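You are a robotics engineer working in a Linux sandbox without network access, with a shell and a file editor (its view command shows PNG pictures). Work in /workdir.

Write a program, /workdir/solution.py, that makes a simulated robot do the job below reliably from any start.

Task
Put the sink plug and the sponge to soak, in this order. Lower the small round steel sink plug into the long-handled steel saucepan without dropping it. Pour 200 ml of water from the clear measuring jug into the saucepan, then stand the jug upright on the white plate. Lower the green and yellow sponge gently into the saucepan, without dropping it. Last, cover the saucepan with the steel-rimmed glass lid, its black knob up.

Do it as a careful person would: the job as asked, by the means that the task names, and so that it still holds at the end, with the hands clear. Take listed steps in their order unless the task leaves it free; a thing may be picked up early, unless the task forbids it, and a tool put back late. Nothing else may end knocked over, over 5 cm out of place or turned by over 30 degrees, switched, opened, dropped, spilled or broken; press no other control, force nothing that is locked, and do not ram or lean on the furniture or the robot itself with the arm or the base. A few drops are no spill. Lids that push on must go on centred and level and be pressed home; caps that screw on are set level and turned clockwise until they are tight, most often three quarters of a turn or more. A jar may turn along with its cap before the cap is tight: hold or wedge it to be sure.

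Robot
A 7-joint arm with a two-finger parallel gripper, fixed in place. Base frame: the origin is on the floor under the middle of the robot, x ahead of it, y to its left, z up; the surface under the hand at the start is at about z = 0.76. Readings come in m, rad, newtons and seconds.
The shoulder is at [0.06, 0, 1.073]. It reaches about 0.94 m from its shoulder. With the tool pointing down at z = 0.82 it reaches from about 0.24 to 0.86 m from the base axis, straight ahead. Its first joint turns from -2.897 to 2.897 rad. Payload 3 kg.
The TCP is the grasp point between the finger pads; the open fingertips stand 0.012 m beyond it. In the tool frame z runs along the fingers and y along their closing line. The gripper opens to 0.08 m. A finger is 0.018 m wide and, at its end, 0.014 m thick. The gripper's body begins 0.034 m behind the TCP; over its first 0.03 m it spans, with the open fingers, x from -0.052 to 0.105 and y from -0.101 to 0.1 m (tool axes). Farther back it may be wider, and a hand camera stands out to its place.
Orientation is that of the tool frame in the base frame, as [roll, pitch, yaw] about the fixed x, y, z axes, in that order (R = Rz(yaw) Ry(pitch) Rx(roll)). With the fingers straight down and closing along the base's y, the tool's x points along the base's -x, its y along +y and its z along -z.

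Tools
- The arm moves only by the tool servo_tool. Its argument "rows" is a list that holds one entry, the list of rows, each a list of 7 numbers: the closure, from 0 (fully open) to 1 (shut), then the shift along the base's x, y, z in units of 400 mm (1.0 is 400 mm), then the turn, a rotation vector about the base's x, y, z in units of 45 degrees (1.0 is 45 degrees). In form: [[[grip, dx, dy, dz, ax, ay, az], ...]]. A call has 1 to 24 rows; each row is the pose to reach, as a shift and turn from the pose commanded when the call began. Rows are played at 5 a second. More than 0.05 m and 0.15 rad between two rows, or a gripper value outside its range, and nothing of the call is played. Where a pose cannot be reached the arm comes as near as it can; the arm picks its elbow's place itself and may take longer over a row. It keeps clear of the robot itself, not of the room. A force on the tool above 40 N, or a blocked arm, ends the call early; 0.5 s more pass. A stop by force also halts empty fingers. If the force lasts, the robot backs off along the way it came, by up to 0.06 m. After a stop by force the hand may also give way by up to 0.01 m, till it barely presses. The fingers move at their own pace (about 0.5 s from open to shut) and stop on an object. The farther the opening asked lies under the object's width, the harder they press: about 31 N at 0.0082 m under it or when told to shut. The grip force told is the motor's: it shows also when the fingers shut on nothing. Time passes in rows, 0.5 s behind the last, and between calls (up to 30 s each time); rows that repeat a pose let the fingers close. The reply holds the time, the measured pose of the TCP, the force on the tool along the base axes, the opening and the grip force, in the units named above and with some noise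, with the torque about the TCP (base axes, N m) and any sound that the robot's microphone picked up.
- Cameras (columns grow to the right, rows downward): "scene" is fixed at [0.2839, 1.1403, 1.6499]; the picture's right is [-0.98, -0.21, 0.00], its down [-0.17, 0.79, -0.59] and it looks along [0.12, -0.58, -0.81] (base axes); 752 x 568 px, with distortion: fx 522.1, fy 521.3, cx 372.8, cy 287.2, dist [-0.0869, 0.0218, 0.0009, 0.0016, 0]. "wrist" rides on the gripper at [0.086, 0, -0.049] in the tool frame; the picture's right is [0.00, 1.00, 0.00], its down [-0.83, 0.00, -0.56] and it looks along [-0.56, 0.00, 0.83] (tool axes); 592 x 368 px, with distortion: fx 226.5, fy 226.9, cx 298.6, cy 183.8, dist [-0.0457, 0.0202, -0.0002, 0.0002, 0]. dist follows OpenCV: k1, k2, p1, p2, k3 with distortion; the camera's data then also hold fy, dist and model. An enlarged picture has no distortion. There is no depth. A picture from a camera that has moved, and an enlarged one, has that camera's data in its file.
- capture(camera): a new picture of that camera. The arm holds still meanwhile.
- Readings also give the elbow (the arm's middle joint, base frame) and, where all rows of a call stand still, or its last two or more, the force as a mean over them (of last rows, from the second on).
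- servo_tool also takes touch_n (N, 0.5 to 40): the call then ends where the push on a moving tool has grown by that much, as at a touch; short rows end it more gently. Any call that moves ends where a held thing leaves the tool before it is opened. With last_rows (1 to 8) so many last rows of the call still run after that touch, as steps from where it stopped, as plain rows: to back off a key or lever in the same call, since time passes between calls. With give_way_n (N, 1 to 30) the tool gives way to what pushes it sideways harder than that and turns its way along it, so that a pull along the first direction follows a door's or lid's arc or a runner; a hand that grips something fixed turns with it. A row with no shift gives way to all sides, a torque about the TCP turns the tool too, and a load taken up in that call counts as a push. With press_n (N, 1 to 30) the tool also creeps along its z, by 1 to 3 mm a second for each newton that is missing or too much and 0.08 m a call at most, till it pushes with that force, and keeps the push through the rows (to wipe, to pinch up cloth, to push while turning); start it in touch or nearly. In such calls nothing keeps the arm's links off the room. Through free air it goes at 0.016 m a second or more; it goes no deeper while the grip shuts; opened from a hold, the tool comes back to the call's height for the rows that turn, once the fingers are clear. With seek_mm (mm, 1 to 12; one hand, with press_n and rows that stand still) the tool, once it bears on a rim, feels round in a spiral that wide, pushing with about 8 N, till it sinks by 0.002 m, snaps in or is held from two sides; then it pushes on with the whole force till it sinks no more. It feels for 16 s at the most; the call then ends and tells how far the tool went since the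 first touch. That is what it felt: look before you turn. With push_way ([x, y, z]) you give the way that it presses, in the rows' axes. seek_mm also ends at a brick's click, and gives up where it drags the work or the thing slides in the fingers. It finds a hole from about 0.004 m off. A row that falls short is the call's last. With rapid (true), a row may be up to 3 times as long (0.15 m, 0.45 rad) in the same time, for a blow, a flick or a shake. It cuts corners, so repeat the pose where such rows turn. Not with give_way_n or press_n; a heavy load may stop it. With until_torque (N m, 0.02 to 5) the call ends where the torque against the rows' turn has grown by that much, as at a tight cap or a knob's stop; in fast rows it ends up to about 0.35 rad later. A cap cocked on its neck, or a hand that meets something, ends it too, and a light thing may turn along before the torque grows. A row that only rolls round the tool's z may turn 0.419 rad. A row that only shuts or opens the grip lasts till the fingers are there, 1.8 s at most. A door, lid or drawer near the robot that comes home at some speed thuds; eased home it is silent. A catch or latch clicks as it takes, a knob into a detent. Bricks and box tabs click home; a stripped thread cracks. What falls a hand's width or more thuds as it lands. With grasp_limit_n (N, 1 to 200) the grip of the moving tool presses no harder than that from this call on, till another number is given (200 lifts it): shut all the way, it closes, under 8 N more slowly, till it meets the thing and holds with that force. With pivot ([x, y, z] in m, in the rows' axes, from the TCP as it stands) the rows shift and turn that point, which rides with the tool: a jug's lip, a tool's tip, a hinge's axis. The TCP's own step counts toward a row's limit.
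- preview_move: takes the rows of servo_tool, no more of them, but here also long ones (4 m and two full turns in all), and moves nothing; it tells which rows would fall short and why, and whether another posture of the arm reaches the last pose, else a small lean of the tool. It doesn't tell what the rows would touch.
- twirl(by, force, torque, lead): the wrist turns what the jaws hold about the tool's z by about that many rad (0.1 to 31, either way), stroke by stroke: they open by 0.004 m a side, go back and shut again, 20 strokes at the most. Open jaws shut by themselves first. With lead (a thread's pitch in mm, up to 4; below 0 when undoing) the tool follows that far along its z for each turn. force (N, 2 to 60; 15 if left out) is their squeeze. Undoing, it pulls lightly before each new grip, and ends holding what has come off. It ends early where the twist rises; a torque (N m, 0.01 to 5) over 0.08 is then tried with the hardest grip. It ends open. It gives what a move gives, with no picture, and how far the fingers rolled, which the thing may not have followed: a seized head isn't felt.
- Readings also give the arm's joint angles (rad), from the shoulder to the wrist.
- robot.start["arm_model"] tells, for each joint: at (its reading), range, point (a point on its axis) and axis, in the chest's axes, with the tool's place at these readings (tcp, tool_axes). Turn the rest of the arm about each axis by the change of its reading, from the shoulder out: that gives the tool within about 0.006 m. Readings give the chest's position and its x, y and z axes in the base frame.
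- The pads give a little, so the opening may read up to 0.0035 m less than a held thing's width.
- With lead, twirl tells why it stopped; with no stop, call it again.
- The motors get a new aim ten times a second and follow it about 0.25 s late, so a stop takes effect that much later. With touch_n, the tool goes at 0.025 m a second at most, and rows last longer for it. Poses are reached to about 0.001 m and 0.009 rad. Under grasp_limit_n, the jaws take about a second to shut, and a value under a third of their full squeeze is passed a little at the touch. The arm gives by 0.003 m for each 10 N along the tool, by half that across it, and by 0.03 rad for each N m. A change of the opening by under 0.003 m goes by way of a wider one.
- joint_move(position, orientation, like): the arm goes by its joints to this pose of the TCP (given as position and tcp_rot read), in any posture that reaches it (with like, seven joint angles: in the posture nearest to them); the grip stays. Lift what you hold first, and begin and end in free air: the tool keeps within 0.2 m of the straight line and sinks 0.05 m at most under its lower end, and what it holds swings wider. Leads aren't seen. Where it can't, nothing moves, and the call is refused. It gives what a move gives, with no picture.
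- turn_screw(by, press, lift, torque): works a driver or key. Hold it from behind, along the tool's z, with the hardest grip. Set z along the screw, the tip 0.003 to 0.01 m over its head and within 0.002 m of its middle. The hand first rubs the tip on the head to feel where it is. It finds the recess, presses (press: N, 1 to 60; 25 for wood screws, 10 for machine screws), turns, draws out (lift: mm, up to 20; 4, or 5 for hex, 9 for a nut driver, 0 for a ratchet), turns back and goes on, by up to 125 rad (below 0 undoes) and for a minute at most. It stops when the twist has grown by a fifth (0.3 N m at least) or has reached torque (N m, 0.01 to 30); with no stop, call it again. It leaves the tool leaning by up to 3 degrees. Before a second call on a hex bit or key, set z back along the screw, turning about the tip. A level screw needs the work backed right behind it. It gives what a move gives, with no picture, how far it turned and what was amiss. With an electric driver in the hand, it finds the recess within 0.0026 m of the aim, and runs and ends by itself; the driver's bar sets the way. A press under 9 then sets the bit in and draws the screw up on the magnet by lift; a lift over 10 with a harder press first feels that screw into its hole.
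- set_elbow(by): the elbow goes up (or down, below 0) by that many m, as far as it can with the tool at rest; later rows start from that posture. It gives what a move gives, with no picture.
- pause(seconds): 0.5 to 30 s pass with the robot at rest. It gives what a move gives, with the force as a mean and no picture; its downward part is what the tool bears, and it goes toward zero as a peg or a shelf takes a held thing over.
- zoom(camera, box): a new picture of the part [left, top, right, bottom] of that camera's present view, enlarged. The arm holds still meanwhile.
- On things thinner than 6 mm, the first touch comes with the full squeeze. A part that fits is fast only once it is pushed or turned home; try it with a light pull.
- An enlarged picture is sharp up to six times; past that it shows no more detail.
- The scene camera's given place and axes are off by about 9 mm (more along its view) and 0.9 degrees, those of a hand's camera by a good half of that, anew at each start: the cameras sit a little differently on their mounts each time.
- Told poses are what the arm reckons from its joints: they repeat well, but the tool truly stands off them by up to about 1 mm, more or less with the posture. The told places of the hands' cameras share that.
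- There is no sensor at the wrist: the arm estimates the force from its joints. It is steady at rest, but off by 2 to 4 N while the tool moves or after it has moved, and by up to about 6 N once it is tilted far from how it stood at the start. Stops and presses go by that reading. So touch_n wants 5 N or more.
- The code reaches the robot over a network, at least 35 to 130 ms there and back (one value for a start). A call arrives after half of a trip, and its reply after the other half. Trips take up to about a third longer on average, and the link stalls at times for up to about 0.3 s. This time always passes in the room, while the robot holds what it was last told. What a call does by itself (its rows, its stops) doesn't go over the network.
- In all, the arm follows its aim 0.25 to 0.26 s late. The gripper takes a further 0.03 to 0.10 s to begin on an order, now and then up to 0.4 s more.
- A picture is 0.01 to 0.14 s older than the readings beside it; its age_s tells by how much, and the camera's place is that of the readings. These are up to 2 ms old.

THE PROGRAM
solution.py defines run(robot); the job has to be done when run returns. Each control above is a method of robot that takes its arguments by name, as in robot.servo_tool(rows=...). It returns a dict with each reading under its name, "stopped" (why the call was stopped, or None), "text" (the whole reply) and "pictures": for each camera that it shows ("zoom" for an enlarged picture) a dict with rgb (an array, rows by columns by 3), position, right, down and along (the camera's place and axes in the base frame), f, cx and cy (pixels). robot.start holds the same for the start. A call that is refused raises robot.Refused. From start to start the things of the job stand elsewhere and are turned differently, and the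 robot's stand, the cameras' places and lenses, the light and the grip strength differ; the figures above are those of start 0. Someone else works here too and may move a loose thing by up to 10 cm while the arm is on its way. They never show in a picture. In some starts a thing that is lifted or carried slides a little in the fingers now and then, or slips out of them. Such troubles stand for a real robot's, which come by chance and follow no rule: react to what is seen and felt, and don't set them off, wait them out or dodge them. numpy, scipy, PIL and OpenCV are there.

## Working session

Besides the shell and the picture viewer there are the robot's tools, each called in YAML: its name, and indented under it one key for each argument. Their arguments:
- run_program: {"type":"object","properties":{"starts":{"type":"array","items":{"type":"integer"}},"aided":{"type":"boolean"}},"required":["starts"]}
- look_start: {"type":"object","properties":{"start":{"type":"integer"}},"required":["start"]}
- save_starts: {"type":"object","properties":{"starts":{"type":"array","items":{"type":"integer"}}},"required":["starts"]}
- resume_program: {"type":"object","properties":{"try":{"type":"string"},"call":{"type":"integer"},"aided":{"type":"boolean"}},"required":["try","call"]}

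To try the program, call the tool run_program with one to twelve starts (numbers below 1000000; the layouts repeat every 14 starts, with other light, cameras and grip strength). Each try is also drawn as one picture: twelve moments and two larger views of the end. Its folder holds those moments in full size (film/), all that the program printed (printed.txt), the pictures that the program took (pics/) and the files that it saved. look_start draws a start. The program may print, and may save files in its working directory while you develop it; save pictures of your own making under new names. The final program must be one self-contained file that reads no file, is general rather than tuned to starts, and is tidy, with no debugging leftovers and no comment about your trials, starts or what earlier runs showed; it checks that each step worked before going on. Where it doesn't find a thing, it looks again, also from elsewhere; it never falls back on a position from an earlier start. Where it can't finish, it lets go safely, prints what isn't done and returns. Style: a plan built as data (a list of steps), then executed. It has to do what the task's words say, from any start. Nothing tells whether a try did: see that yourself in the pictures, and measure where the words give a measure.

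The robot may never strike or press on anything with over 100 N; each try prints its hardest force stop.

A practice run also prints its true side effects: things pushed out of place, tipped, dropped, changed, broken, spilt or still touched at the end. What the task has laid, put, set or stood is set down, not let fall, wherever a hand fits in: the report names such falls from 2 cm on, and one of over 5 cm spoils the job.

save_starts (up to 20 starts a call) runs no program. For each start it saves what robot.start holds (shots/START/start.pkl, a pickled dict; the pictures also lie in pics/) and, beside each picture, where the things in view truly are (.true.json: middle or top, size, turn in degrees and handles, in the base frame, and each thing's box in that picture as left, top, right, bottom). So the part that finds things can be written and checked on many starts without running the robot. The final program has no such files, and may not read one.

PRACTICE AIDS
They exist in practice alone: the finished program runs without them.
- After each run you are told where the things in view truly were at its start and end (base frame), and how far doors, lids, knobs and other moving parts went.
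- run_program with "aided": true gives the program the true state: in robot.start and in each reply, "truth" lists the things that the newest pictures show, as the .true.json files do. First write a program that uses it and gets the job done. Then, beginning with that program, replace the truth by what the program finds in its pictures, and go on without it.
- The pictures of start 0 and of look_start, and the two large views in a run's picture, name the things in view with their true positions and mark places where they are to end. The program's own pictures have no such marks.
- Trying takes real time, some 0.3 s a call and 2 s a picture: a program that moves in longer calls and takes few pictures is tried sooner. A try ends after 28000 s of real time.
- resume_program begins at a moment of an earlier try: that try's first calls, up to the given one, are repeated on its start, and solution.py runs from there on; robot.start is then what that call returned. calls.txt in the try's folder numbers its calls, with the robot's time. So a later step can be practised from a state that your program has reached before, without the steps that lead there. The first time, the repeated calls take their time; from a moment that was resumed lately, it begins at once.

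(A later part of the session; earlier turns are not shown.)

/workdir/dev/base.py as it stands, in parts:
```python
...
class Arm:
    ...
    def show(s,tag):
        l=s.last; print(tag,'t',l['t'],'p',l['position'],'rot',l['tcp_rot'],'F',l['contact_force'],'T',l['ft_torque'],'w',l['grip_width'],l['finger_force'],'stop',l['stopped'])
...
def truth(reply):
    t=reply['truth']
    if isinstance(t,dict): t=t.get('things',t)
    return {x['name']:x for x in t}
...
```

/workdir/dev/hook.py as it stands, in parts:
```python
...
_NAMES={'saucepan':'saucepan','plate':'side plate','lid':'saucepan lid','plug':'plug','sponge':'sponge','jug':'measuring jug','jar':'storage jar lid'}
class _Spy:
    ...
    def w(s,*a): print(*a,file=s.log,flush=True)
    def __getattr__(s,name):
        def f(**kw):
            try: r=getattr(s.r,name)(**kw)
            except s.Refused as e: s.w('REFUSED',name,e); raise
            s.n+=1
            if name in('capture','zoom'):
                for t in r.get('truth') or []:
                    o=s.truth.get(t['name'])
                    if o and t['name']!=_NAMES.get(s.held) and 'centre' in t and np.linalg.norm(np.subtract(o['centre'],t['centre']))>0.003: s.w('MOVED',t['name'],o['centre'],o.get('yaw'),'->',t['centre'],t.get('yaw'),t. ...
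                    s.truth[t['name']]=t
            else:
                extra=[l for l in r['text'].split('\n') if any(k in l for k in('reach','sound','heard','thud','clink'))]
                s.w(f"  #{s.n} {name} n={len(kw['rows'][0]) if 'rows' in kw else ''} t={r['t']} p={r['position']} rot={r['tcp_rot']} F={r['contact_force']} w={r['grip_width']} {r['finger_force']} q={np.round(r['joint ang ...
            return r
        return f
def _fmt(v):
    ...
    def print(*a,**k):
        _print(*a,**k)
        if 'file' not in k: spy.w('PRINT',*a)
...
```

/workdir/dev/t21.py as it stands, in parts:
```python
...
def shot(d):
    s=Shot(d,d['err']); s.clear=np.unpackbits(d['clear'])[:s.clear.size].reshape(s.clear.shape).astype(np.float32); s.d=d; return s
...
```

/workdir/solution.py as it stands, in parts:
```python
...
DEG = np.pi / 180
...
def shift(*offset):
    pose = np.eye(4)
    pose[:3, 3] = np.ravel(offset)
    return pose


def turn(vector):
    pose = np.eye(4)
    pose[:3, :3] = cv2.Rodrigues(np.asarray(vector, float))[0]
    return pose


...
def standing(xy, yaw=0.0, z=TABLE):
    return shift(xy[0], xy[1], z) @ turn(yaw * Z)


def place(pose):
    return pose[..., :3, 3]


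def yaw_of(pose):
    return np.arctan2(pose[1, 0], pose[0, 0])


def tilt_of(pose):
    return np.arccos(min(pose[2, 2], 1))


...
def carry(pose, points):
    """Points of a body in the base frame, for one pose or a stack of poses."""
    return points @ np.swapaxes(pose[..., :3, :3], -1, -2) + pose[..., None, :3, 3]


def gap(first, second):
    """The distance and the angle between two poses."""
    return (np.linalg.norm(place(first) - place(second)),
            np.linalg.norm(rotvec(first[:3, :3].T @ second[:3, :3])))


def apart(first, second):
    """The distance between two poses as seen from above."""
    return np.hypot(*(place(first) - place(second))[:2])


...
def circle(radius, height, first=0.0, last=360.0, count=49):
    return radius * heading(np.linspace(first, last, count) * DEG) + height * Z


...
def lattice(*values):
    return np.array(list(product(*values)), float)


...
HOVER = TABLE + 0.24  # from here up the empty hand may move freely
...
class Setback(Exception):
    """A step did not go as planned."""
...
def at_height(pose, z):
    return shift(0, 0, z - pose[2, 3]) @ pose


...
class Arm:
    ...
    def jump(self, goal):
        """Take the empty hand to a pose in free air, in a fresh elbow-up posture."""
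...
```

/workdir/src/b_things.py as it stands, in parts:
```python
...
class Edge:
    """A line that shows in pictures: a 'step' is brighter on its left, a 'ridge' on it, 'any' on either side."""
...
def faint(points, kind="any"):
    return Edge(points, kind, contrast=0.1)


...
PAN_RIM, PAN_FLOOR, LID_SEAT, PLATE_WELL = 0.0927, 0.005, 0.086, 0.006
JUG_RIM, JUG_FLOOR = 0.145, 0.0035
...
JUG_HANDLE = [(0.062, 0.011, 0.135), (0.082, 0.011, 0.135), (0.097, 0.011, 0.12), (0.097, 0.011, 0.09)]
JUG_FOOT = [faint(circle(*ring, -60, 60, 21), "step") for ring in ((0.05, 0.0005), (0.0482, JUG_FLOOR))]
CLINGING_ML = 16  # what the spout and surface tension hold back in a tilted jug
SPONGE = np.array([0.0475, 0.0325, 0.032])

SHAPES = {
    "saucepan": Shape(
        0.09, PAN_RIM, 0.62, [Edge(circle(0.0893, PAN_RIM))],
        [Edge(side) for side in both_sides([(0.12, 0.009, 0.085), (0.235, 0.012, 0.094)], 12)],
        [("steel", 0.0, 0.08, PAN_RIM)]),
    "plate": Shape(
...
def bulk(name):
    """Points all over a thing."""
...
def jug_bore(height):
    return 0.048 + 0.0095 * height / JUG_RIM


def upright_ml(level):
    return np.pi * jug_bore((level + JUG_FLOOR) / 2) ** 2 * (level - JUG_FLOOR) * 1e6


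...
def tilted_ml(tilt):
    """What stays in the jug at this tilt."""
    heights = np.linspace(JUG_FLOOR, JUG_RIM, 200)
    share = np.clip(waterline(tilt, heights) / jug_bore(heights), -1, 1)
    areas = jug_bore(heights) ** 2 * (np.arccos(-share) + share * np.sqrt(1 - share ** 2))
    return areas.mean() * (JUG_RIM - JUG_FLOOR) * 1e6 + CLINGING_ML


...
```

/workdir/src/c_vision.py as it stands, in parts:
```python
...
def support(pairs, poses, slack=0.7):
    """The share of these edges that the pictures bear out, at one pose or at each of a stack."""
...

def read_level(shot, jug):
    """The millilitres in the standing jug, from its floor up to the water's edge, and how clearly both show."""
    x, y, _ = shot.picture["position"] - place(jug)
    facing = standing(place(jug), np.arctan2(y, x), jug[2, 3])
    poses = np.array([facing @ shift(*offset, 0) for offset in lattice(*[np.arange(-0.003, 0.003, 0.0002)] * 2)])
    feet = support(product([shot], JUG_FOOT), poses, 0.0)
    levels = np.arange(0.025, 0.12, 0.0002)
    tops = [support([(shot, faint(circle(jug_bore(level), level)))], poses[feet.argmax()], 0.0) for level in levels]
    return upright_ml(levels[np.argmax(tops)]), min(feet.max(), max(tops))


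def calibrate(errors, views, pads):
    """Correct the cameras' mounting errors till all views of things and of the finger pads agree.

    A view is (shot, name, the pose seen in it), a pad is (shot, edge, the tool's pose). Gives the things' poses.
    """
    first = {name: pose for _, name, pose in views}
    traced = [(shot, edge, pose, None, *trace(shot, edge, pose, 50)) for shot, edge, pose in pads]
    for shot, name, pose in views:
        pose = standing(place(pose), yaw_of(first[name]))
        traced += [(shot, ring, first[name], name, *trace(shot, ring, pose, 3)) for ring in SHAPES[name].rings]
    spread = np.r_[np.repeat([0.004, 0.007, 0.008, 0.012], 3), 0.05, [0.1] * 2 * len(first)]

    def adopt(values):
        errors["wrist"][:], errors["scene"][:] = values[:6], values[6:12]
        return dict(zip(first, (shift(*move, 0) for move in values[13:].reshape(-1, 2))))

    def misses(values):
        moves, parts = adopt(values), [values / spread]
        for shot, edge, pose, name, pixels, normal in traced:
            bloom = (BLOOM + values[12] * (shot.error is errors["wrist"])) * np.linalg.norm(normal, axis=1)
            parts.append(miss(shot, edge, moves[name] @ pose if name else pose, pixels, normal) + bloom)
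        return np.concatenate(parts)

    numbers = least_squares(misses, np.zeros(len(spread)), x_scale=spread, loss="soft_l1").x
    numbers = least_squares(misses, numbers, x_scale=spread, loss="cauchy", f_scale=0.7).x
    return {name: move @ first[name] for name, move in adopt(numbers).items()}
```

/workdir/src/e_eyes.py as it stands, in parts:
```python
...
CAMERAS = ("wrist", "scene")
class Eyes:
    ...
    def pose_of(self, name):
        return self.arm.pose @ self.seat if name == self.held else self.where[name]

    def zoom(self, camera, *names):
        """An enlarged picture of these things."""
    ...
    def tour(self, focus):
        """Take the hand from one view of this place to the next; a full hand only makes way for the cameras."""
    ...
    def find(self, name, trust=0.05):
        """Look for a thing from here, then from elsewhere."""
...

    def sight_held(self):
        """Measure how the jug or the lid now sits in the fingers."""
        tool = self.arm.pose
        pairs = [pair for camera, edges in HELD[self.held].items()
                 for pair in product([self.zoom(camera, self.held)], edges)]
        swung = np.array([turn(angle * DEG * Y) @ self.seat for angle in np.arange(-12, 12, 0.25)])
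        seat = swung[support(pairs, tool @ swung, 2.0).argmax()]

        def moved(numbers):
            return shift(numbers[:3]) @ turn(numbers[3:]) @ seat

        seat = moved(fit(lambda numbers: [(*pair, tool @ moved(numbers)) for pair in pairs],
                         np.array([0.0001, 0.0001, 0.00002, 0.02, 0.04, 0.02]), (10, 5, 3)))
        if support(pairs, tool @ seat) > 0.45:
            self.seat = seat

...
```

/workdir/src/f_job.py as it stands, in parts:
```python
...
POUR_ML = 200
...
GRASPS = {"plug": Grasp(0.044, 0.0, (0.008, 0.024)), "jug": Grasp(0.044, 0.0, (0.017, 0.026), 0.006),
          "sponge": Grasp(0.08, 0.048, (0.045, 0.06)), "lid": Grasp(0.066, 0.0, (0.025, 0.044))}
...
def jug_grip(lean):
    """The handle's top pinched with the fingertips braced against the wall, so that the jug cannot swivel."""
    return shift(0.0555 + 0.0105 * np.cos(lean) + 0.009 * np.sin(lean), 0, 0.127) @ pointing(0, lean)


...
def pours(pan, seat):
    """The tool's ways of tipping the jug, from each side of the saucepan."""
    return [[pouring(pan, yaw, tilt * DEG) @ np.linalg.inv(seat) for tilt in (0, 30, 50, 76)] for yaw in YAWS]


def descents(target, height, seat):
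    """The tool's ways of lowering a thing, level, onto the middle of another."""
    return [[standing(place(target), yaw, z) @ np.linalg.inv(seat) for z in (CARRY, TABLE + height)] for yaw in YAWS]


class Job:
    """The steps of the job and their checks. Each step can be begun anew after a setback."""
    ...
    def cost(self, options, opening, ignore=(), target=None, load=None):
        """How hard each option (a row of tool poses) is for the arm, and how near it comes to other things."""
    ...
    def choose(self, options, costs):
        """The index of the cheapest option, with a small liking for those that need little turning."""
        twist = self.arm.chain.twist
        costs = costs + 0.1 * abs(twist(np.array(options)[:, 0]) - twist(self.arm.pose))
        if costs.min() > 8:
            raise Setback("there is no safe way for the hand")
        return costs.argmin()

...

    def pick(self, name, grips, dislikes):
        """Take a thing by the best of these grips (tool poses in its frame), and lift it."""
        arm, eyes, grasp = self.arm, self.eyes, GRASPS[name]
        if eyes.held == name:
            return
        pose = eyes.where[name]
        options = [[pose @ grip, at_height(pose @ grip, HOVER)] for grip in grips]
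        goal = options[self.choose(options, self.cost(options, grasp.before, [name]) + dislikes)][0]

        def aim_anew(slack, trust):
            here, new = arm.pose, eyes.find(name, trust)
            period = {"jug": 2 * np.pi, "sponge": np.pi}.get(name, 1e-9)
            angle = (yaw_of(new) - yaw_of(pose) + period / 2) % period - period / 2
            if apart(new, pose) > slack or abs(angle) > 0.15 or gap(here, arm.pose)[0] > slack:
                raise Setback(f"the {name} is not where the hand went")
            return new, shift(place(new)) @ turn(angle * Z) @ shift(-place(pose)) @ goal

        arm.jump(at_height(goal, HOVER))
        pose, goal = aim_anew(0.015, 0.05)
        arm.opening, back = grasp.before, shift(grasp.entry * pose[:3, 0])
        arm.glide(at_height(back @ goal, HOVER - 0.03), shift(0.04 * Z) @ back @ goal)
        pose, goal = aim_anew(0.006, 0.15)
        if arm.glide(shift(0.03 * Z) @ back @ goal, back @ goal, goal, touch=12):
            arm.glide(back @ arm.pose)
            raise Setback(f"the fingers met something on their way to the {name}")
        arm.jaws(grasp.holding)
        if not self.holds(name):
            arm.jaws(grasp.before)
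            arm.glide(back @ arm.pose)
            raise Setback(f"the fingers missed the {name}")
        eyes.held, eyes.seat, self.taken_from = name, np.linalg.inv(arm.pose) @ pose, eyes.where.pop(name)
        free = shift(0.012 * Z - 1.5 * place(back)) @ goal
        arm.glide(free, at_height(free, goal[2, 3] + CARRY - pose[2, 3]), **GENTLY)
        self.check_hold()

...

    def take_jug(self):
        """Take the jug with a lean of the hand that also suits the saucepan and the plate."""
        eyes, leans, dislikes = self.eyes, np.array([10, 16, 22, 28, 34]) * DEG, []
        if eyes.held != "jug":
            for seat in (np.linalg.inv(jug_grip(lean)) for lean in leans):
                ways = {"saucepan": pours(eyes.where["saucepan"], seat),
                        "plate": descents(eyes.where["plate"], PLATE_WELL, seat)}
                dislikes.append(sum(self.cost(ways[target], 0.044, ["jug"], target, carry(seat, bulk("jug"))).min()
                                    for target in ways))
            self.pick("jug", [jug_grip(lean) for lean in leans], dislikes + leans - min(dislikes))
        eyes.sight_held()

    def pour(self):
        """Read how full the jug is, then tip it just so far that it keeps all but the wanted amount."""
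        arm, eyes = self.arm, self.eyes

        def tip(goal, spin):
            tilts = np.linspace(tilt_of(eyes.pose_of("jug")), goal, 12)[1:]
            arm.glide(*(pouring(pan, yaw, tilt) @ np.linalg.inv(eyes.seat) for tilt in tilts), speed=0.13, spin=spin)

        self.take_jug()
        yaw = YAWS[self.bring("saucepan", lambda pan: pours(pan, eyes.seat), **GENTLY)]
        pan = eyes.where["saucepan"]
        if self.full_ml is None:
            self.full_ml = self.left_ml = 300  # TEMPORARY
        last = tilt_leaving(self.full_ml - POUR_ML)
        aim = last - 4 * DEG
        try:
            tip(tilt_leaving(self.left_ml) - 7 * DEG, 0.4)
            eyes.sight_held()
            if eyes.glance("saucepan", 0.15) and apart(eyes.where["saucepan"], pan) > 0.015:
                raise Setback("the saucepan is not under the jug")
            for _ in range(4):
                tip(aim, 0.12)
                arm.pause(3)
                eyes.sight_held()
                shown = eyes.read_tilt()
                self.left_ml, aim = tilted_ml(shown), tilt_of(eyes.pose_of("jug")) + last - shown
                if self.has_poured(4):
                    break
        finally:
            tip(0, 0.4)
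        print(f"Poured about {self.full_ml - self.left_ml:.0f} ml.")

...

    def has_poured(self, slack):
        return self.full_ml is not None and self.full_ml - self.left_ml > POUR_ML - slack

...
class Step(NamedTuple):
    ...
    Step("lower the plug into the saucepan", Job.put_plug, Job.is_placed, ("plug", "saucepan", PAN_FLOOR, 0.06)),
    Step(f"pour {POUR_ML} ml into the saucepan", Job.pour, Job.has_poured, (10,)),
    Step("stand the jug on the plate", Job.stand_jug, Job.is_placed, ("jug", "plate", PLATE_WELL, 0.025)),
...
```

```bash
cd /workdir && cp -r src src_bak_016 && python - <<'EOF'
import re
def sub(f,a,b):
    s=open(f).read(); assert s.count(a)==1,(f,a,s.count(a)); open(f,'w').write(s.replace(a,b))
sub('src/b_things.py','''JUG_FOOT = [faint(circle(*ring, -60, 60, 21), "step") for ring in ((0.05, 0.0005), (0.0482, JUG_FLOOR))]
CLINGING_ML = 16  # what the spout and surface tension hold back in a tilted jug
''','''JUG_FOOT = [Edge(circle(*ring, -45, 45, 21), contrast=0.2) for ring in ((0.05, 0.0005), (0.0482, JUG_FLOOR))]
MENISCUS = 0.0015  # how much higher than its level the water's edge shows
CLINGING_ML = 13  # what the spout and surface tension hold back in a tilted jug
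''')
sub('src/b_things.py','''def upright_ml(level):''','''def water_edges(level):
    """The near and the far edge of the water in an upright jug, as seen from its x."""
    return [Edge(circle(jug_bore(level), level, *arc, 21), kind, contrast=0.2)
            for arc, kind in (((45, -45), "step"), ((135, 225), "any"))]


def upright_ml(level):''')
s=open('src/c_vision.py').read()
i,j=s.index('def read_level'),s.index('def calibrate')
s=s[:i]+'''def read_level(shot, jug):
    """The millilitres in the standing jug, from its floor up to the water's edge, or None unless both show."""
    x, y, _ = shot.picture["position"] - place(jug)
    facing = standing(place(jug), np.arctan2(y, x), jug[2, 3])
    poses = np.array([facing @ shift(*offset, 0) for offset in lattice(*[np.arange(-0.003, 0.003, 0.0002)] * 2)])
    feet = support(product([shot], JUG_FOOT), poses, 0.0)
    levels = np.arange(0.02, 0.125, 0.0002)
    tops = [support(product([shot], water_edges(level)), poses[feet.argmax()], 0.0) for level in levels]
    return upright_ml(levels[np.argmax(tops)] - MENISCUS) if min(feet.max(), max(tops)) > 0.45 else None


'''+s[j:]
open('src/c_vision.py','w').write(s)
sub('src/e_eyes.py','''    def sight_held(self):''','''    def gauge(self):
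        """The millilitres in the standing jug, as seen from here or else from elsewhere."""
        for _ in chain([None], self.tour(self.where["jug"])):
            for camera in CAMERAS:
                if ml := read_level(self.zoom(camera, "jug"), self.where["jug"]):
                    return ml
        raise Setback("the water's level is not to be seen")

    def sight_held(self):''')
s=open('src/f_job.py').read()
i,j=s.index('    def pick(self'),s.index('        arm.opening, back = grasp.before')
s=s[:i]+'''    def aim_anew(self, name, goal, slack, trust):
        """Look at a thing again; give the tool's goal, moved along with it."""
        here, old = self.arm.pose, self.eyes.where[name]
        new = self.eyes.find(name, trust)
        period = {"jug": 2 * np.pi, "sponge": np.pi}.get(name, 1e-9)
        angle = (yaw_of(new) - yaw_of(old) + period / 2) % period - period / 2
        if apart(new, old) > slack or abs(angle) > 0.15 or gap(here, self.arm.pose)[0] > slack:
            raise Setback(f"the {name} is not where the hand went")
        return shift(place(new)) @ turn(angle * Z) @ shift(-place(old)) @ goal

    def hover(self, name, grips, dislikes):
        """Take the hand over a thing for the best of these grips (tool poses in its frame); give the tool's goal."""
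        pose = self.eyes.where[name]
        options = [[pose @ grip, at_height(pose @ grip, HOVER)] for grip in grips]
        goal, above = options[self.choose(options, self.cost(options, GRASPS[name].before, [name]) + dislikes)]
        self.arm.jump(above)
        return self.aim_anew(name, goal, 0.015, 0.05)

    def pick(self, name, grips, dislikes):
        """Take a thing by the best of these grips, and lift it."""
        arm, eyes, grasp = self.arm, self.eyes, GRASPS[name]
        if eyes.held == name:
            return
        goal = self.hover(name, grips, dislikes)
'''+s[j:]
s=s.replace('shift(grasp.entry * pose[:3, 0])','shift(grasp.entry * eyes.where[name][:3, 0])')
s=s.replace('        pose, goal = aim_anew(0.006, 0.15)\n','        goal = self.aim_anew(name, goal, 0.006, 0.15)\n')
s=s.replace('''        eyes.held, eyes.seat, self.taken_from = name, np.linalg.inv(arm.pose) @ pose, eyes.where.pop(name)
''','''        self.taken_from = pose = eyes.where.pop(name)
        eyes.held, eyes.seat = name, np.linalg.inv(arm.pose) @ pose
''')
i,j=s.index('    def take_jug'),s.index('    def pour(self')
s=s[:i]+'''    def jug_grips(self):
        """The grips on the jug, and how ill the lean of each suits the saucepan and the plate."""
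        where, leans, dislikes = self.eyes.where, np.array([10, 16, 22, 28, 34]) * DEG, []
        for seat in (np.linalg.inv(jug_grip(lean)) for lean in leans):
            ways = {"saucepan": pours(where["saucepan"], seat), "plate": descents(where["plate"], PLATE_WELL, seat)}
            dislikes.append(sum(self.cost(ways[target], 0.044, ["jug"], target, carry(seat, bulk("jug"))).min()
                                for target in ways))
        return [jug_grip(lean) for lean in leans], dislikes + leans - min(dislikes)

    def gauge(self):
        self.hover("jug", *self.jug_grips())
        self.full_ml = self.left_ml = self.eyes.gauge()
        print(f"The jug holds about {self.full_ml:.0f} ml.")

    def take_jug(self):
        self.pick("jug", *self.jug_grips())
        self.eyes.sight_held()

'''+s[j:]
s=s.replace('''        if self.full_ml is None:
            self.full_ml = self.left_ml = 300  # TEMPORARY
''','')
s=s.replace('"""Read how full the jug is, then tip it just so far','"""Tip the jug just so far')
s=s.replace('''    def has_poured(self, slack):
        return self.full_ml is not None and self.full_ml''','''    def knows_level(self):
        return self.full_ml is not None

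    def has_poured(self, slack):
        return self.full_ml''')
s=s.replace('''    Step(f"pour {POUR_ML}''','''    Step("read the jug's level", Job.gauge, Job.knows_level),
    Step(f"pour {POUR_ML}''')
s=s.replace('self.left_ml, aim = tilted_ml(shown), tilt_of','self.left_ml, aim = min(self.left_ml, tilted_ml(shown)), tilt_of')
open('src/f_job.py','w').write(s)
sub('dev/hook.py','''                    s.truth[t['name']]=t
''','''                    s.truth[t['name']]=t
                    e=s.__dict__.get('eyes')
                    if e and e.held and t['name']==_NAMES[e.held]:
                        c=carry(e.seat,np.array([[{'jug':.0153}.get(e.held,0),0,SHAPES[e.held].height/2]]))[0]
                        s.w('   SEAT',e.held,np.round((carry(np.linalg.inv(e.arm.pose),np.array([t['centre']]))[0]-c)*1000,1).tolist(),'tilt',t.get('tilt'),'mine %.1f'%(tilt_of(e.pose_of(e.held))/DEG))
''')
EOF
cat src/*.py dev/hook.py > solution.py; python -c "import solution"; grep -n "sight_held" runs/013_start1/log.txt | cut -c1-220
```

```text
91:sight_held () -> None 0.69 sh16 <[0.1546, 0.6697, 0.9301] yaw -0.1 tilt 2.8> grip <[0.0693, 0.0007, 0.1182] yaw 0.5 tilt 155.4> err [1.4, 0.1, 7.2] true yaw 1.0 tilt 1 [101s]
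103:sight_held () -> None 0.52 sh22 <[0.4255, 0.5841, 0.9221] yaw -38.9 tilt 2.5> grip <[0.0679, -0.0006, 0.1241] yaw -0.4 tilt 157.4> err [1.3, -1.7, 2.9] true yaw -39.0 tilt 2 [113s]
111:sight_held () -> None 0.81 sh26 <[0.4967, 0.5264, 0.8761] yaw -38.6 tilt 53.2> grip <[0.0657, -0.0023, 0.1248] yaw -1.2 tilt 158.2> err [-0.8, 0.8, 4.8] true yaw -41.0 tilt 54 [129s]
119:sight_held () -> None 0.55 sh30 <[0.4995, 0.5217, 0.9025] yaw -43.7 tilt 70.6> grip <[0.0696, -0.0008, 0.1244] yaw 0.4 tilt 156.6> err [-1.7, 0.8, 1.0] true yaw -43.0 tilt 70 [276s]
126:sight_held () -> None 0.67 sh33 <[0.4984, 0.5262, 0.915] yaw -39.3 tilt 74.6> grip <[0.0712, 0.0005, 0.1247] yaw -0.4 tilt 156.0> err [-1.0, 0.3, 0.1] true yaw -40.0 tilt 73 [355s]
137:sight_held () -> None 0.78 sh36 <[0.4298, 0.5827, 0.9217] yaw -40.6 tilt 1.6> grip <[0.0682, 0.0005, 0.1296] yaw 0.3 tilt 157.9> err [-0.0, -1.5, -2.2] true yaw -40.0 tilt 1 [398s]
198:sight_held () -> None 0.76 sh56 <[0.3486, 0.65, 0.9255] yaw 30.1 tilt 1.7> grip <[-0.0007, 0.0013, 0.0497] yaw 129.9 tilt 178.6> err [0.4, -0.4, 0.5] true yaw 118.0 tilt 1 [532s]
```

run_program:
  starts: [20,21,22,23,24,25,26,27,28,29,30,31]
  aided: true

```text
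start 20: the program ran to its end; ended at 189 s after 128 calls; force stops 0; side effects: sponge is still touched; picture: runs/016_start20/film.png
truly, at the start (base frame, m): plug middle [0.232, 0.488, 0.773], turned -80.0 degrees; saucepan middle [0.483, 0.6, 0.809], turned 0.0 degrees; measuring jug middle [0.225, 0.62, 0.832], turned 0.0 degrees; side plate middle [0.284, 0.824, 0.77], turned -106.0 degrees; sponge middle [0.051, 0.476, 0.776]; saucepan lid middle [0.678, 0.395, 0.789], turned -93.0 degrees; storage jar lid middle [0.055, 0.615, 0.894], turned 12.0 degrees; storage jar middle [0.055, 0.615, 0.829], turned 12.0 degrees
truly, at the end (base frame, m): plug middle [0.379, 0.562, 0.778], turned 1.0 degrees; saucepan middle [0.483, 0.6, 0.809], turned 0.0 degrees; measuring jug middle [0.284, 0.808, 0.839], turned -90.0 degrees; side plate middle [0.284, 0.824, 0.77], turned -106.0 degrees; sponge middle [0.232, 0.535, 0.936]; saucepan lid middle [0.678, 0.395, 0.789], turned -93.0 degrees; storage jar lid middle [0.055, 0.615, 0.894], turned 12.0 degrees; storage jar middle [0.055, 0.615, 0.829], turned 12.0 degrees; spoon middle [-0.055, 0.635, 0.769], turned 94.0 degrees; almond bowl middle [0.03, 0.815, 0.783], turned 0.0 degrees; teaspoon middle [-0.12, 0.625, 0.767], turned 87.0 degrees; cashew bowl middle [-0.09, 0.775, 0.78], turned 0.0 degrees
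truly, parts that move: kitchen scale tare button slides from 0 (shut) to 2 (open) mm: -0 at the start, -0 to -0 on the way, -0 at the end
The jug holds about 299 ml.
Poured about 199 ml.
Setback in 'lower the sponge into the saucepan': stopped in row 2: the held thing left the tool; the commanded pose is now the measured one.
Setback in 'lower the sponge into the saucepan': stopped in row 2: the held thing left the tool; the commanded pose is now the measured one.
Setback in 'lower the sponge into the saucepan': stopped in row 1: the held thing left the tool; the commanded pose is now the measured one.
Setback in 'lower the sponge into the saucepan': stopped in row 2: the held thing left the tool; the commanded pose is now the measured one.
Setback in 'lower the sponge into the saucepan': stopped in row 2: the held thing left the tool; the commanded pose is now the measured one.
Setback in 'lower the sponge into the saucepan': stopped in row 2: the held thing left the tool; the commanded pose is now the measured one.
Setback in 'lower the sponge into the saucepan': stopped in row 2: the held thing left the tool; the commanded pose is now the measured one.
Setback in 'lower the sponge into the saucepan': stopped in row 3: the held thing left the tool; the commanded pose is now the measured one.
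Setback in 'lower the sponge into the saucepan': stopped in row 2: the held thing left the tool; the commanded pose is now the measured one.
Setback in 'take the hand away': stopped in row 2: the held thing left the tool; the commanded pose is now the measured one.
Setback in 'take the hand away': stopped in row 2: the held thing left the tool; the commanded pose is now the measured one.
Setback in 'take the hand away': stopped in row 2: the held thing left the tool; the commanded pose is now the measured one.
Setback in 'take the hand away': stopped in row 2: the held thing left the tool; the commanded pose is now the measured one.
Setback in 'take the hand away': stopped in row 2: the held thing left the tool; the commanded pose is now the measured one.
Setback in 'take the hand away': stopped in row 2: the held thing left the tool; the commanded pose is now the measured one.
Setback in 'take the hand away': stopped in row 2: the held thing left the tool; the commanded pose is now the measured one.
Setback in 'take the hand away': stopped in row 2: the held thing left the tool; the commanded pose is now the measured one.
Not done: lower the sponge into the saucepan; cover the saucepan with the lid; take the hand away

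start 21: the program ran to its end; ended at 177 s after 116 calls; force stops 0; side effects: none; picture: runs/016_start21/film.png
truly, at the start (base frame, m): plug middle [0.384, 0.385, 0.773], turned 173.0 degrees; saucepan middle [0.483, 0.55, 0.809], turned 0.0 degrees; measuring jug middle [0.225, 0.57, 0.832], turned 0.0 degrees; side plate middle [0.222, 0.777, 0.77], turned 178.0 degrees; sponge middle [0.252, 0.37, 0.776]; saucepan lid middle [0.599, 0.348, 0.789], turned -96.0 degrees
truly, at the end (base frame, m): plug middle [0.379, 0.51, 0.778], turned -117.0 degrees; saucepan middle [0.483, 0.55, 0.809], turned 0.0 degrees; measuring jug middle [0.234, 0.768, 0.839], turned -40.0 degrees; side plate middle [0.222, 0.777, 0.77], turned 178.0 degrees; sponge middle [0.405, 0.54, 0.794]; saucepan lid middle [0.4, 0.551, 0.876], turned -66.0 degrees; big grinder jar lid pin middle [0.641, 0.798, 0.903], slid to -0.0 (shut 0.0, open 0.003); storage jar lid middle [0.055, 0.565, 0.894], turned 12.0 degrees; big grinder jar middle [0.577, 0.8, 0.833], turned 0.0 degrees; storage jar middle [0.055, 0.565, 0.829], turned 12.0 degrees
truly, parts that move: big grinder jar lid pin slides from 0 (shut) to 3 (open) mm: -0 at the start, -0 to -0 on the way, -0 at the end; mixer speed dial turns from 0 (shut) to 120 (open) degrees: 0 at the start, 0 to 0 on the way, 0 at the end; dial turns from 0 (shut) to 355 (open) degrees: 0 at the start, 0 to 0 on the way, 0 at the end
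The jug holds about 302 ml.
Poured about 204 ml.
All steps are done.

start 22: the program ran to its end; ended at 179 s after 117 calls; force stops 0; side effects: none; picture: runs/016_start22/film.png
truly, at the start (base frame, m): plug middle [0.348, -0.471, 0.773], turned 23.0 degrees; saucepan middle [0.6, -0.433, 0.809], turned -90.0 degrees; measuring jug middle [0.62, -0.175, 0.832], turned -90.0 degrees; side plate middle [0.811, -0.235, 0.77], turned 92.0 degrees; sponge middle [0.314, -0.225, 0.776]; saucepan lid middle [0.352, -0.754, 0.789], turned 4.0 degrees; storage jar lid middle [0.615, -0.005, 0.894], turned -78.0 degrees; storage jar middle [0.615, -0.005, 0.829], turned -78.0 degrees; spoon middle [0.635, 0.105, 0.769], turned 4.0 degrees; teaspoon middle [0.625, 0.17, 0.767], turned -3.0 degrees; kitchen scale tare button middle [0.584, 0.295, 0.779], slid to -0.0 (shut 0.0, open 0.002)
truly, at the end (base frame, m): plug middle [0.56, -0.329, 0.778], turned 41.0 degrees; saucepan middle [0.6, -0.433, 0.809], turned -90.0 degrees; measuring jug middle [0.801, -0.246, 0.839], turned -130.0 degrees; side plate middle [0.811, -0.235, 0.77], turned 92.0 degrees; sponge middle [0.613, -0.355, 0.785]; saucepan lid middle [0.601, -0.35, 0.875], turned 41.0 degrees; storage jar lid middle [0.615, -0.005, 0.894], turned -78.0 degrees; big grinder jar middle [0.85, -0.527, 0.833], turned -90.0 degrees; storage jar middle [0.615, -0.005, 0.829], turned -78.0 degrees
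truly, parts that move: kitchen scale tare button slides from 0 (shut) to 2 (open) mm: -0 at the start, -0 to -0 on the way, -0 at the end; dial turns from 0 (shut) to 355 (open) degrees: 0 at the start, 0 to 0 on the way, 0 at the end; mixer speed dial turns from 0 (shut) to 120 (open) degrees: 0 at the start, 0 to 0 on the way, 0 at the end; small grinder jar beater turns from 0 (shut) to 360 (open) degrees: -0 at the start, -0 to -0 on the way, -0 at the end; mixer pulse button slides from 0 (shut) to 4 (open) mm: -0 at the start, -0 to -0 on the way, -0 at the end
The jug holds about 297 ml.
Poured about 204 ml.
All steps are done.

start 23: the program ran to its end; ended at 184 s after 127 calls; force stops 0; side effects: none; picture: runs/016_start23/film.png
truly, at the start (base frame, m): plug middle [0.546, -0.065, 0.773], turned -149.0 degrees; saucepan middle [0.801, 0.047, 0.809], turned -45.0 degrees; measuring jug middle [0.633, 0.244, 0.832], turned -45.0 degrees; side plate middle [0.783, 0.359, 0.77], turned -41.0 degrees; sponge middle [0.433, 0.071, 0.776]; saucepan lid middle [0.815, -0.276, 0.789], turned -41.0 degrees; storage jar lid middle [0.509, 0.361, 0.894], turned -33.0 degrees; storage jar middle [0.509, 0.361, 0.829], turned -33.0 degrees
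truly, at the end (base frame, m): plug middle [0.7, 0.089, 0.778], turned -128.0 degrees; saucepan middle [0.801, 0.047, 0.809], turned -45.0 degrees; measuring jug middle [0.781, 0.343, 0.839], turned -101.0 degrees; side plate middle [0.783, 0.359, 0.77], turned -41.0 degrees; sponge middle [0.757, 0.112, 0.785]; saucepan lid middle [0.744, 0.105, 0.876], turned -21.0 degrees; storage jar lid middle [0.509, 0.361, 0.894], turned -33.0 degrees; big grinder jar middle [1.044, 0.158, 0.833], turned -45.0 degrees; storage jar middle [0.509, 0.361, 0.829], turned -33.0 degrees
truly, parts that move: dial turns from 0 (shut) to 355 (open) degrees: 0 at the start, 0 to 0 on the way, 0 at the end; mixer speed dial turns from 0 (shut) to 120 (open) degrees: 0 at the start, 0 to 0 on the way, 0 at the end; mixer pulse button slides from 0 (shut) to 4 (open) mm: -0 at the start, -0 to -0 on the way, -0 at the end
The jug holds about 302 ml.
Poured about 201 ml.
Setback in 'cover the saucepan with the lid': the lid is not where the hand went.
Setback in 'cover the saucepan with the lid': the lid is not where the hand went.
All steps are done.

start 24: the program ran to its end; ended at 175 s after 116 calls; force stops 0; side effects: none; picture: runs/016_start24/film.png
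truly, at the start (base frame, m): plug middle [0.523, -0.018, 0.773], turned -67.0 degrees; saucepan middle [0.731, 0.118, 0.809], turned -45.0 degrees; measuring jug middle [0.51, 0.289, 0.832], turned -125.0 degrees; side plate middle [0.702, 0.47, 0.77], turned -137.0 degrees; sponge middle [0.293, 0.228, 0.776]; saucepan lid middle [0.845, -0.26, 0.789], turned 135.0 degrees
truly, at the end (base frame, m): plug middle [0.629, 0.168, 0.778], turned -58.0 degrees; saucepan middle [0.731, 0.118, 0.809], turned -45.0 degrees; measuring jug middle [0.701, 0.456, 0.839], turned -99.0 degrees; side plate middle [0.702, 0.47, 0.77], turned -137.0 degrees; sponge middle [0.684, 0.176, 0.785]; saucepan lid middle [0.673, 0.178, 0.876], turned 165.0 degrees; storage jar lid middle [0.438, 0.431, 0.894], turned -33.0 degrees; big grinder jar middle [0.973, 0.229, 0.833], turned -45.0 degrees; storage jar middle [0.438, 0.431, 0.829], turned -33.0 degrees
truly, parts that move: kitchen scale tare button slides from 0 (shut) to 2 (open) mm: -0 at the start, -0 to -0 on the way, -0 at the end; dial turns from 0 (shut) to 355 (open) degrees: 0 at the start, 0 to 0 on the way, 0 at the end; mixer speed dial turns from 0 (shut) to 120 (open) degrees: 0 at the start, 0 to 0 on the way, 0 at the end; mixer pulse button slides from 0 (shut) to 4 (open) mm: -0 at the start, -0 to -0 on the way, -0 at the end
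The jug holds about 299 ml.
Poured about 207 ml.
All steps are done.

start 25: the program ran to its end; ended at 179 s after 123 calls; force stops 0; side effects: none; picture: runs/016_start25/film.png
truly, at the start (base frame, m): plug middle [0.412, 0.291, 0.773], turned -8.0 degrees; saucepan middle [0.483, 0.55, 0.809], turned 0.0 degrees; measuring jug middle [0.225, 0.57, 0.832], turned 0.0 degrees; side plate middle [0.25, 0.79, 0.77], turned 0.0 degrees; sponge middle [0.076, 0.395, 0.776]; saucepan lid middle [0.821, 0.361, 0.789], turned -80.0 degrees
truly, at the end (base frame, m): plug middle [0.378, 0.511, 0.778], turned -8.0 degrees; saucepan middle [0.483, 0.55, 0.809], turned 0.0 degrees; measuring jug middle [0.26, 0.778, 0.839], turned -49.0 degrees; side plate middle [0.25, 0.79, 0.77], turned 0.0 degrees; sponge middle [0.407, 0.56, 0.785]; saucepan lid middle [0.401, 0.551, 0.876], turned -51.0 degrees; storage jar lid middle [0.055, 0.565, 0.894], turned 12.0 degrees; big grinder jar middle [0.577, 0.8, 0.833], turned 0.0 degrees; storage jar middle [0.055, 0.565, 0.829], turned 12.0 degrees
truly, parts that move: kitchen scale tare button slides from 0 (shut) to 2 (open) mm: -0 at the start, -0 to -0 on the way, -0 at the end; dial turns from 0 (shut) to 355 (open) degrees: 0 at the start, 0 to 0 on the way, 0 at the end; mixer speed dial turns from 0 (shut) to 120 (open) degrees: 0 at the start, 0 to 0 on the way, 0 at the end; mixer pulse button slides from 0 (shut) to 4 (open) mm: -0 at the start, -0 to -0 on the way, -0 at the end
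Setback in 'lower the plug into the saucepan': the plug is not where the hand went.
The jug holds about 300 ml.
Poured about 203 ml.
All steps are done.

start 26: the program ran to its end; ended at 195 s after 127 calls; force stops 0; side effects: none; picture: runs/016_start26/film.png
truly, at the start (base frame, m): plug middle [0.307, 0.496, 0.773], turned 111.0 degrees; saucepan middle [0.433, 0.65, 0.809], turned 0.0 degrees; measuring jug middle [0.175, 0.67, 0.832], turned 0.0 degrees; side plate middle [0.2, 0.89, 0.77], turned 0.0 degrees; sponge middle [-0.009, 0.403, 0.776]; saucepan lid middle [0.752, 0.411, 0.789], turned 90.0 degrees; storage jar lid middle [0.005, 0.665, 0.894], turned 12.0 degrees; storage jar middle [0.005, 0.665, 0.829], turned 12.0 degrees; spoon middle [-0.105, 0.685, 0.769], turned 94.0 degrees
truly, at the end (base frame, m): plug middle [0.327, 0.611, 0.778], turned -174.0 degrees; saucepan middle [0.433, 0.65, 0.809], turned 0.0 degrees; measuring jug middle [0.201, 0.876, 0.839], turned -89.0 degrees; side plate middle [0.2, 0.89, 0.77], turned 0.0 degrees; sponge middle [0.356, 0.661, 0.785]; saucepan lid middle [0.351, 0.65, 0.875], turned 122.0 degrees; storage jar lid middle [0.005, 0.665, 0.894], turned 12.0 degrees; big grinder jar middle [0.527, 0.9, 0.833], turned 0.0 degrees; storage jar middle [0.005, 0.665, 0.829], turned 12.0 degrees
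truly, parts that move: kitchen scale tare button slides from 0 (shut) to 2 (open) mm: -0 at the start, -0 to -0 on the way, -0 at the end; dial turns from 0 (shut) to 355 (open) degrees: 0 at the start, 0 to 0 on the way, 0 at the end; mixer speed dial turns from 0 (shut) to 120 (open) degrees: 0 at the start, 0 to 0 on the way, 0 at the end; mixer pulse button slides from 0 (shut) to 4 (open) mm: -0 at the start, -0 to -0 on the way, -0 at the end
The jug holds about 300 ml.
Setback in 'pour 200 ml into the saucepan': the jug is not where the hand went.
Poured about 197 ml.
All steps are done.

start 27: the program ran to its end; ended at 175 s after 117 calls; force stops 0; side effects: none; picture: runs/016_start27/film.png
truly, at the start (base frame, m): plug middle [0.457, 0.34, 0.773], turned -138.0 degrees; saucepan middle [0.533, 0.6, 0.809], turned 0.0 degrees; measuring jug middle [0.275, 0.62, 0.832], turned 0.0 degrees; side plate middle [0.317, 0.823, 0.77], turned -106.0 degrees; sponge middle [0.256, 0.427, 0.776]; saucepan lid middle [0.692, 0.386, 0.789], turned 15.0 degrees; storage jar lid middle [0.105, 0.615, 0.894], turned 12.0 degrees; storage jar middle [0.105, 0.615, 0.829], turned 12.0 degrees
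truly, at the end (base frame, m): plug middle [0.428, 0.561, 0.778], turned -117.0 degrees; saucepan middle [0.533, 0.6, 0.809], turned 0.0 degrees; measuring jug middle [0.309, 0.81, 0.839], turned -112.0 degrees; side plate middle [0.317, 0.823, 0.77], turned -106.0 degrees; sponge middle [0.457, 0.61, 0.785]; saucepan lid middle [0.45, 0.601, 0.875], turned 45.0 degrees; storage jar lid middle [0.105, 0.615, 0.894], turned 12.0 degrees; big grinder jar middle [0.627, 0.85, 0.833], turned 0.0 degrees; storage jar middle [0.105, 0.615, 0.829], turned 12.0 degrees
truly, parts that move: dial turns from 0 (shut) to 355 (open) degrees: 0 at the start, 0 to 0 on the way, 0 at the end; mixer speed dial turns from 0 (shut) to 120 (open) degrees: 0 at the start, 0 to 0 on the way, 0 at the end
The jug holds about 300 ml.
Poured about 224 ml.
All steps are done.

start 28: the program ran to its end; ended at 192 s after 124 calls; force stops 0; side effects: none; picture: runs/016_start28/film.png
truly, at the start (base frame, m): plug middle [0.554, 0.335, 0.773], turned -164.0 degrees; saucepan middle [0.483, 0.6, 0.809], turned 0.0 degrees; measuring jug middle [0.171, 0.427, 0.832], turned 133.0 degrees; side plate middle [0.25, 0.84, 0.77], turned 0.0 degrees; sponge middle [0.443, 0.371, 0.776]; saucepan lid middle [0.753, 0.366, 0.789], turned -99.0 degrees; storage jar lid middle [0.055, 0.615, 0.894], turned 12.0 degrees; storage jar middle [0.055, 0.615, 0.829], turned 12.0 degrees
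truly, at the end (base frame, m): plug middle [0.379, 0.56, 0.778], turned -142.0 degrees; saucepan middle [0.483, 0.6, 0.809], turned 0.0 degrees; measuring jug middle [0.243, 0.827, 0.839], turned -105.0 degrees; side plate middle [0.25, 0.84, 0.77], turned 0.0 degrees; sponge middle [0.405, 0.612, 0.785]; saucepan lid middle [0.4, 0.6, 0.875], turned -69.0 degrees; storage jar lid middle [0.055, 0.615, 0.894], turned 12.0 degrees; big grinder jar middle [0.577, 0.85, 0.833], turned 0.0 degrees; storage jar middle [0.055, 0.615, 0.829], turned 12.0 degrees
truly, parts that move: dial turns from 0 (shut) to 355 (open) degrees: 0 at the start, 0 to 0 on the way, 0 at the end; mixer speed dial turns from 0 (shut) to 120 (open) degrees: 0 at the start, 0 to 0 on the way, 0 at the end; mixer pulse button slides from 0 (shut) to 4 (open) mm: -0 at the start, -0 to -0 on the way, -0 at the end; small grinder jar beater turns from 0 (shut) to 360 (open) degrees: -0 at the start, -0 to -0 on the way, -0 at the end
The jug holds about 302 ml.
Poured about 200 ml.
All steps are done.

start 29: the program ran to its end; ended at 125 s after 85 calls; force stops 0; side effects: none; picture: runs/016_start29/film.png
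truly, at the start (base frame, m): plug middle [0.259, 0.393, 0.773], turned -33.0 degrees; saucepan middle [0.433, 0.65, 0.809], turned 0.0 degrees; measuring jug middle [0.175, 0.67, 0.832], turned 0.0 degrees; side plate middle [0.298, 0.875, 0.77], turned -76.0 degrees; sponge middle [0.108, 0.481, 0.776]; saucepan lid middle [0.555, 0.419, 0.789], turned 88.0 degrees
truly, at the end (base frame, m): plug middle [0.258, 0.393, 0.773], turned -32.0 degrees; saucepan middle [0.433, 0.65, 0.809], turned 0.0 degrees; measuring jug middle [0.175, 0.67, 0.832], turned 0.0 degrees; side plate middle [0.298, 0.875, 0.77], turned -76.0 degrees; sponge middle [0.108, 0.481, 0.776]; saucepan lid middle [0.555, 0.419, 0.789], turned 88.0 degrees; storage jar lid middle [0.005, 0.665, 0.894], turned 12.0 degrees
Setback in 'lower the plug into the saucepan': the saucepan is not where the hand went.
Setback in 'lower the plug into the saucepan': the saucepan is not where the hand went.
Setback in 'lower the plug into the saucepan': the saucepan is not where the hand went.
Setback in 'lower the plug into the saucepan': the saucepan is not where the hand went.
Setback in 'lower the plug into the saucepan': the saucepan is not where the hand went.
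Setback in 'lower the plug into the saucepan': the saucepan is not where the hand went.
Setback in 'lower the plug into the saucepan': the saucepan is not where the hand went.
Setback in 'lower the plug into the saucepan': the saucepan is not where the hand went.
Not done: lower the plug into the saucepan; read the jug's level; pour 200 ml into the saucepan; stand the jug on the plate; lower the sponge into the saucepan; cover the saucepan with the lid

start 30: the program ran to its end; ended at 189 s after 117 calls; force stops 0; side effects: none; picture: runs/016_start30/film.png
truly, at the start (base frame, m): plug middle [0.238, 0.295, 0.773], turned -5.0 degrees; saucepan middle [0.533, 0.55, 0.809], turned 0.0 degrees; measuring jug middle [0.275, 0.57, 0.832], turned 0.0 degrees; side plate middle [0.34, 0.76, 0.77], turned 179.0 degrees; sponge middle [0.133, 0.393, 0.776]; saucepan lid middle [0.863, 0.319, 0.789], turned -141.0 degrees
truly, at the end (base frame, m): saucepan middle [0.533, 0.55, 0.809], turned 0.0 degrees; measuring jug middle [0.348, 0.747, 0.839], turned -60.0 degrees; side plate middle [0.34, 0.76, 0.77], turned 179.0 degrees; sponge middle [0.44, 0.577, 0.784]; saucepan lid middle [0.451, 0.55, 0.875], turned -111.0 degrees; storage jar lid middle [0.105, 0.565, 0.894], turned 12.0 degrees; big grinder jar middle [0.627, 0.8, 0.833], turned 0.0 degrees; storage jar middle [0.105, 0.565, 0.829], turned 12.0 degrees
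truly, parts that move: big grinder jar lid pin slides from 0 (shut) to 3 (open) mm: -0 at the start, -0 to -0 on the way, -0 at the end; mixer speed dial turns from 0 (shut) to 120 (open) degrees: 0 at the start, 0 to 0 on the way, 0 at the end; kitchen scale tare button slides from 0 (shut) to 2 (open) mm: -0 at the start, -0 to -0 on the way, -0 at the end; dial turns from 0 (shut) to 355 (open) degrees: 0 at the start, 0 to 0 on the way, 0 at the end; mixer pulse button slides from 0 (shut) to 4 (open) mm: -0 at the start, -0 to -0 on the way, -0 at the end
The jug holds about 299 ml.
Poured about 199 ml.
All steps are done.

start 31: the program ran to its end; ended at 192 s after 117 calls; force stops 0; side effects: none; picture: runs/016_start31/film.png
truly, at the start (base frame, m): plug middle [0.248, 0.383, 0.773], turned 80.0 degrees; saucepan middle [0.483, 0.65, 0.809], turned 0.0 degrees; measuring jug middle [0.209, 0.618, 0.832], turned -95.0 degrees; side plate middle [0.209, 0.887, 0.77], turned 87.0 degrees; sponge middle [0.078, 0.441, 0.776]; saucepan lid middle [0.643, 0.413, 0.789], turned -79.0 degrees; storage jar lid middle [0.055, 0.665, 0.894], turned 12.0 degrees; storage jar middle [0.055, 0.665, 0.829], turned 12.0 degrees
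truly, at the end (base frame, m): plug middle [0.378, 0.61, 0.778], turned 71.0 degrees; saucepan middle [0.483, 0.65, 0.809], turned 0.0 degrees; measuring jug middle [0.213, 0.872, 0.839], turned -78.0 degrees; side plate middle [0.209, 0.887, 0.77], turned 87.0 degrees; sponge middle [0.407, 0.66, 0.785]; saucepan lid middle [0.4, 0.65, 0.875], turned -49.0 degrees; storage jar lid middle [0.055, 0.665, 0.894], turned 12.0 degrees; big grinder jar middle [0.577, 0.9, 0.833], turned 0.0 degrees; storage jar middle [0.055, 0.665, 0.829], turned 12.0 degrees
truly, parts that move: kitchen scale tare button slides from 0 (shut) to 2 (open) mm: -0 at the start, -0 to -0 on the way, -0 at the end; dial turns from 0 (shut) to 355 (open) degrees: 0 at the start, 0 to 0 on the way, 0 at the end
The jug holds about 297 ml.
Poured about 209 ml.
All steps are done.
```

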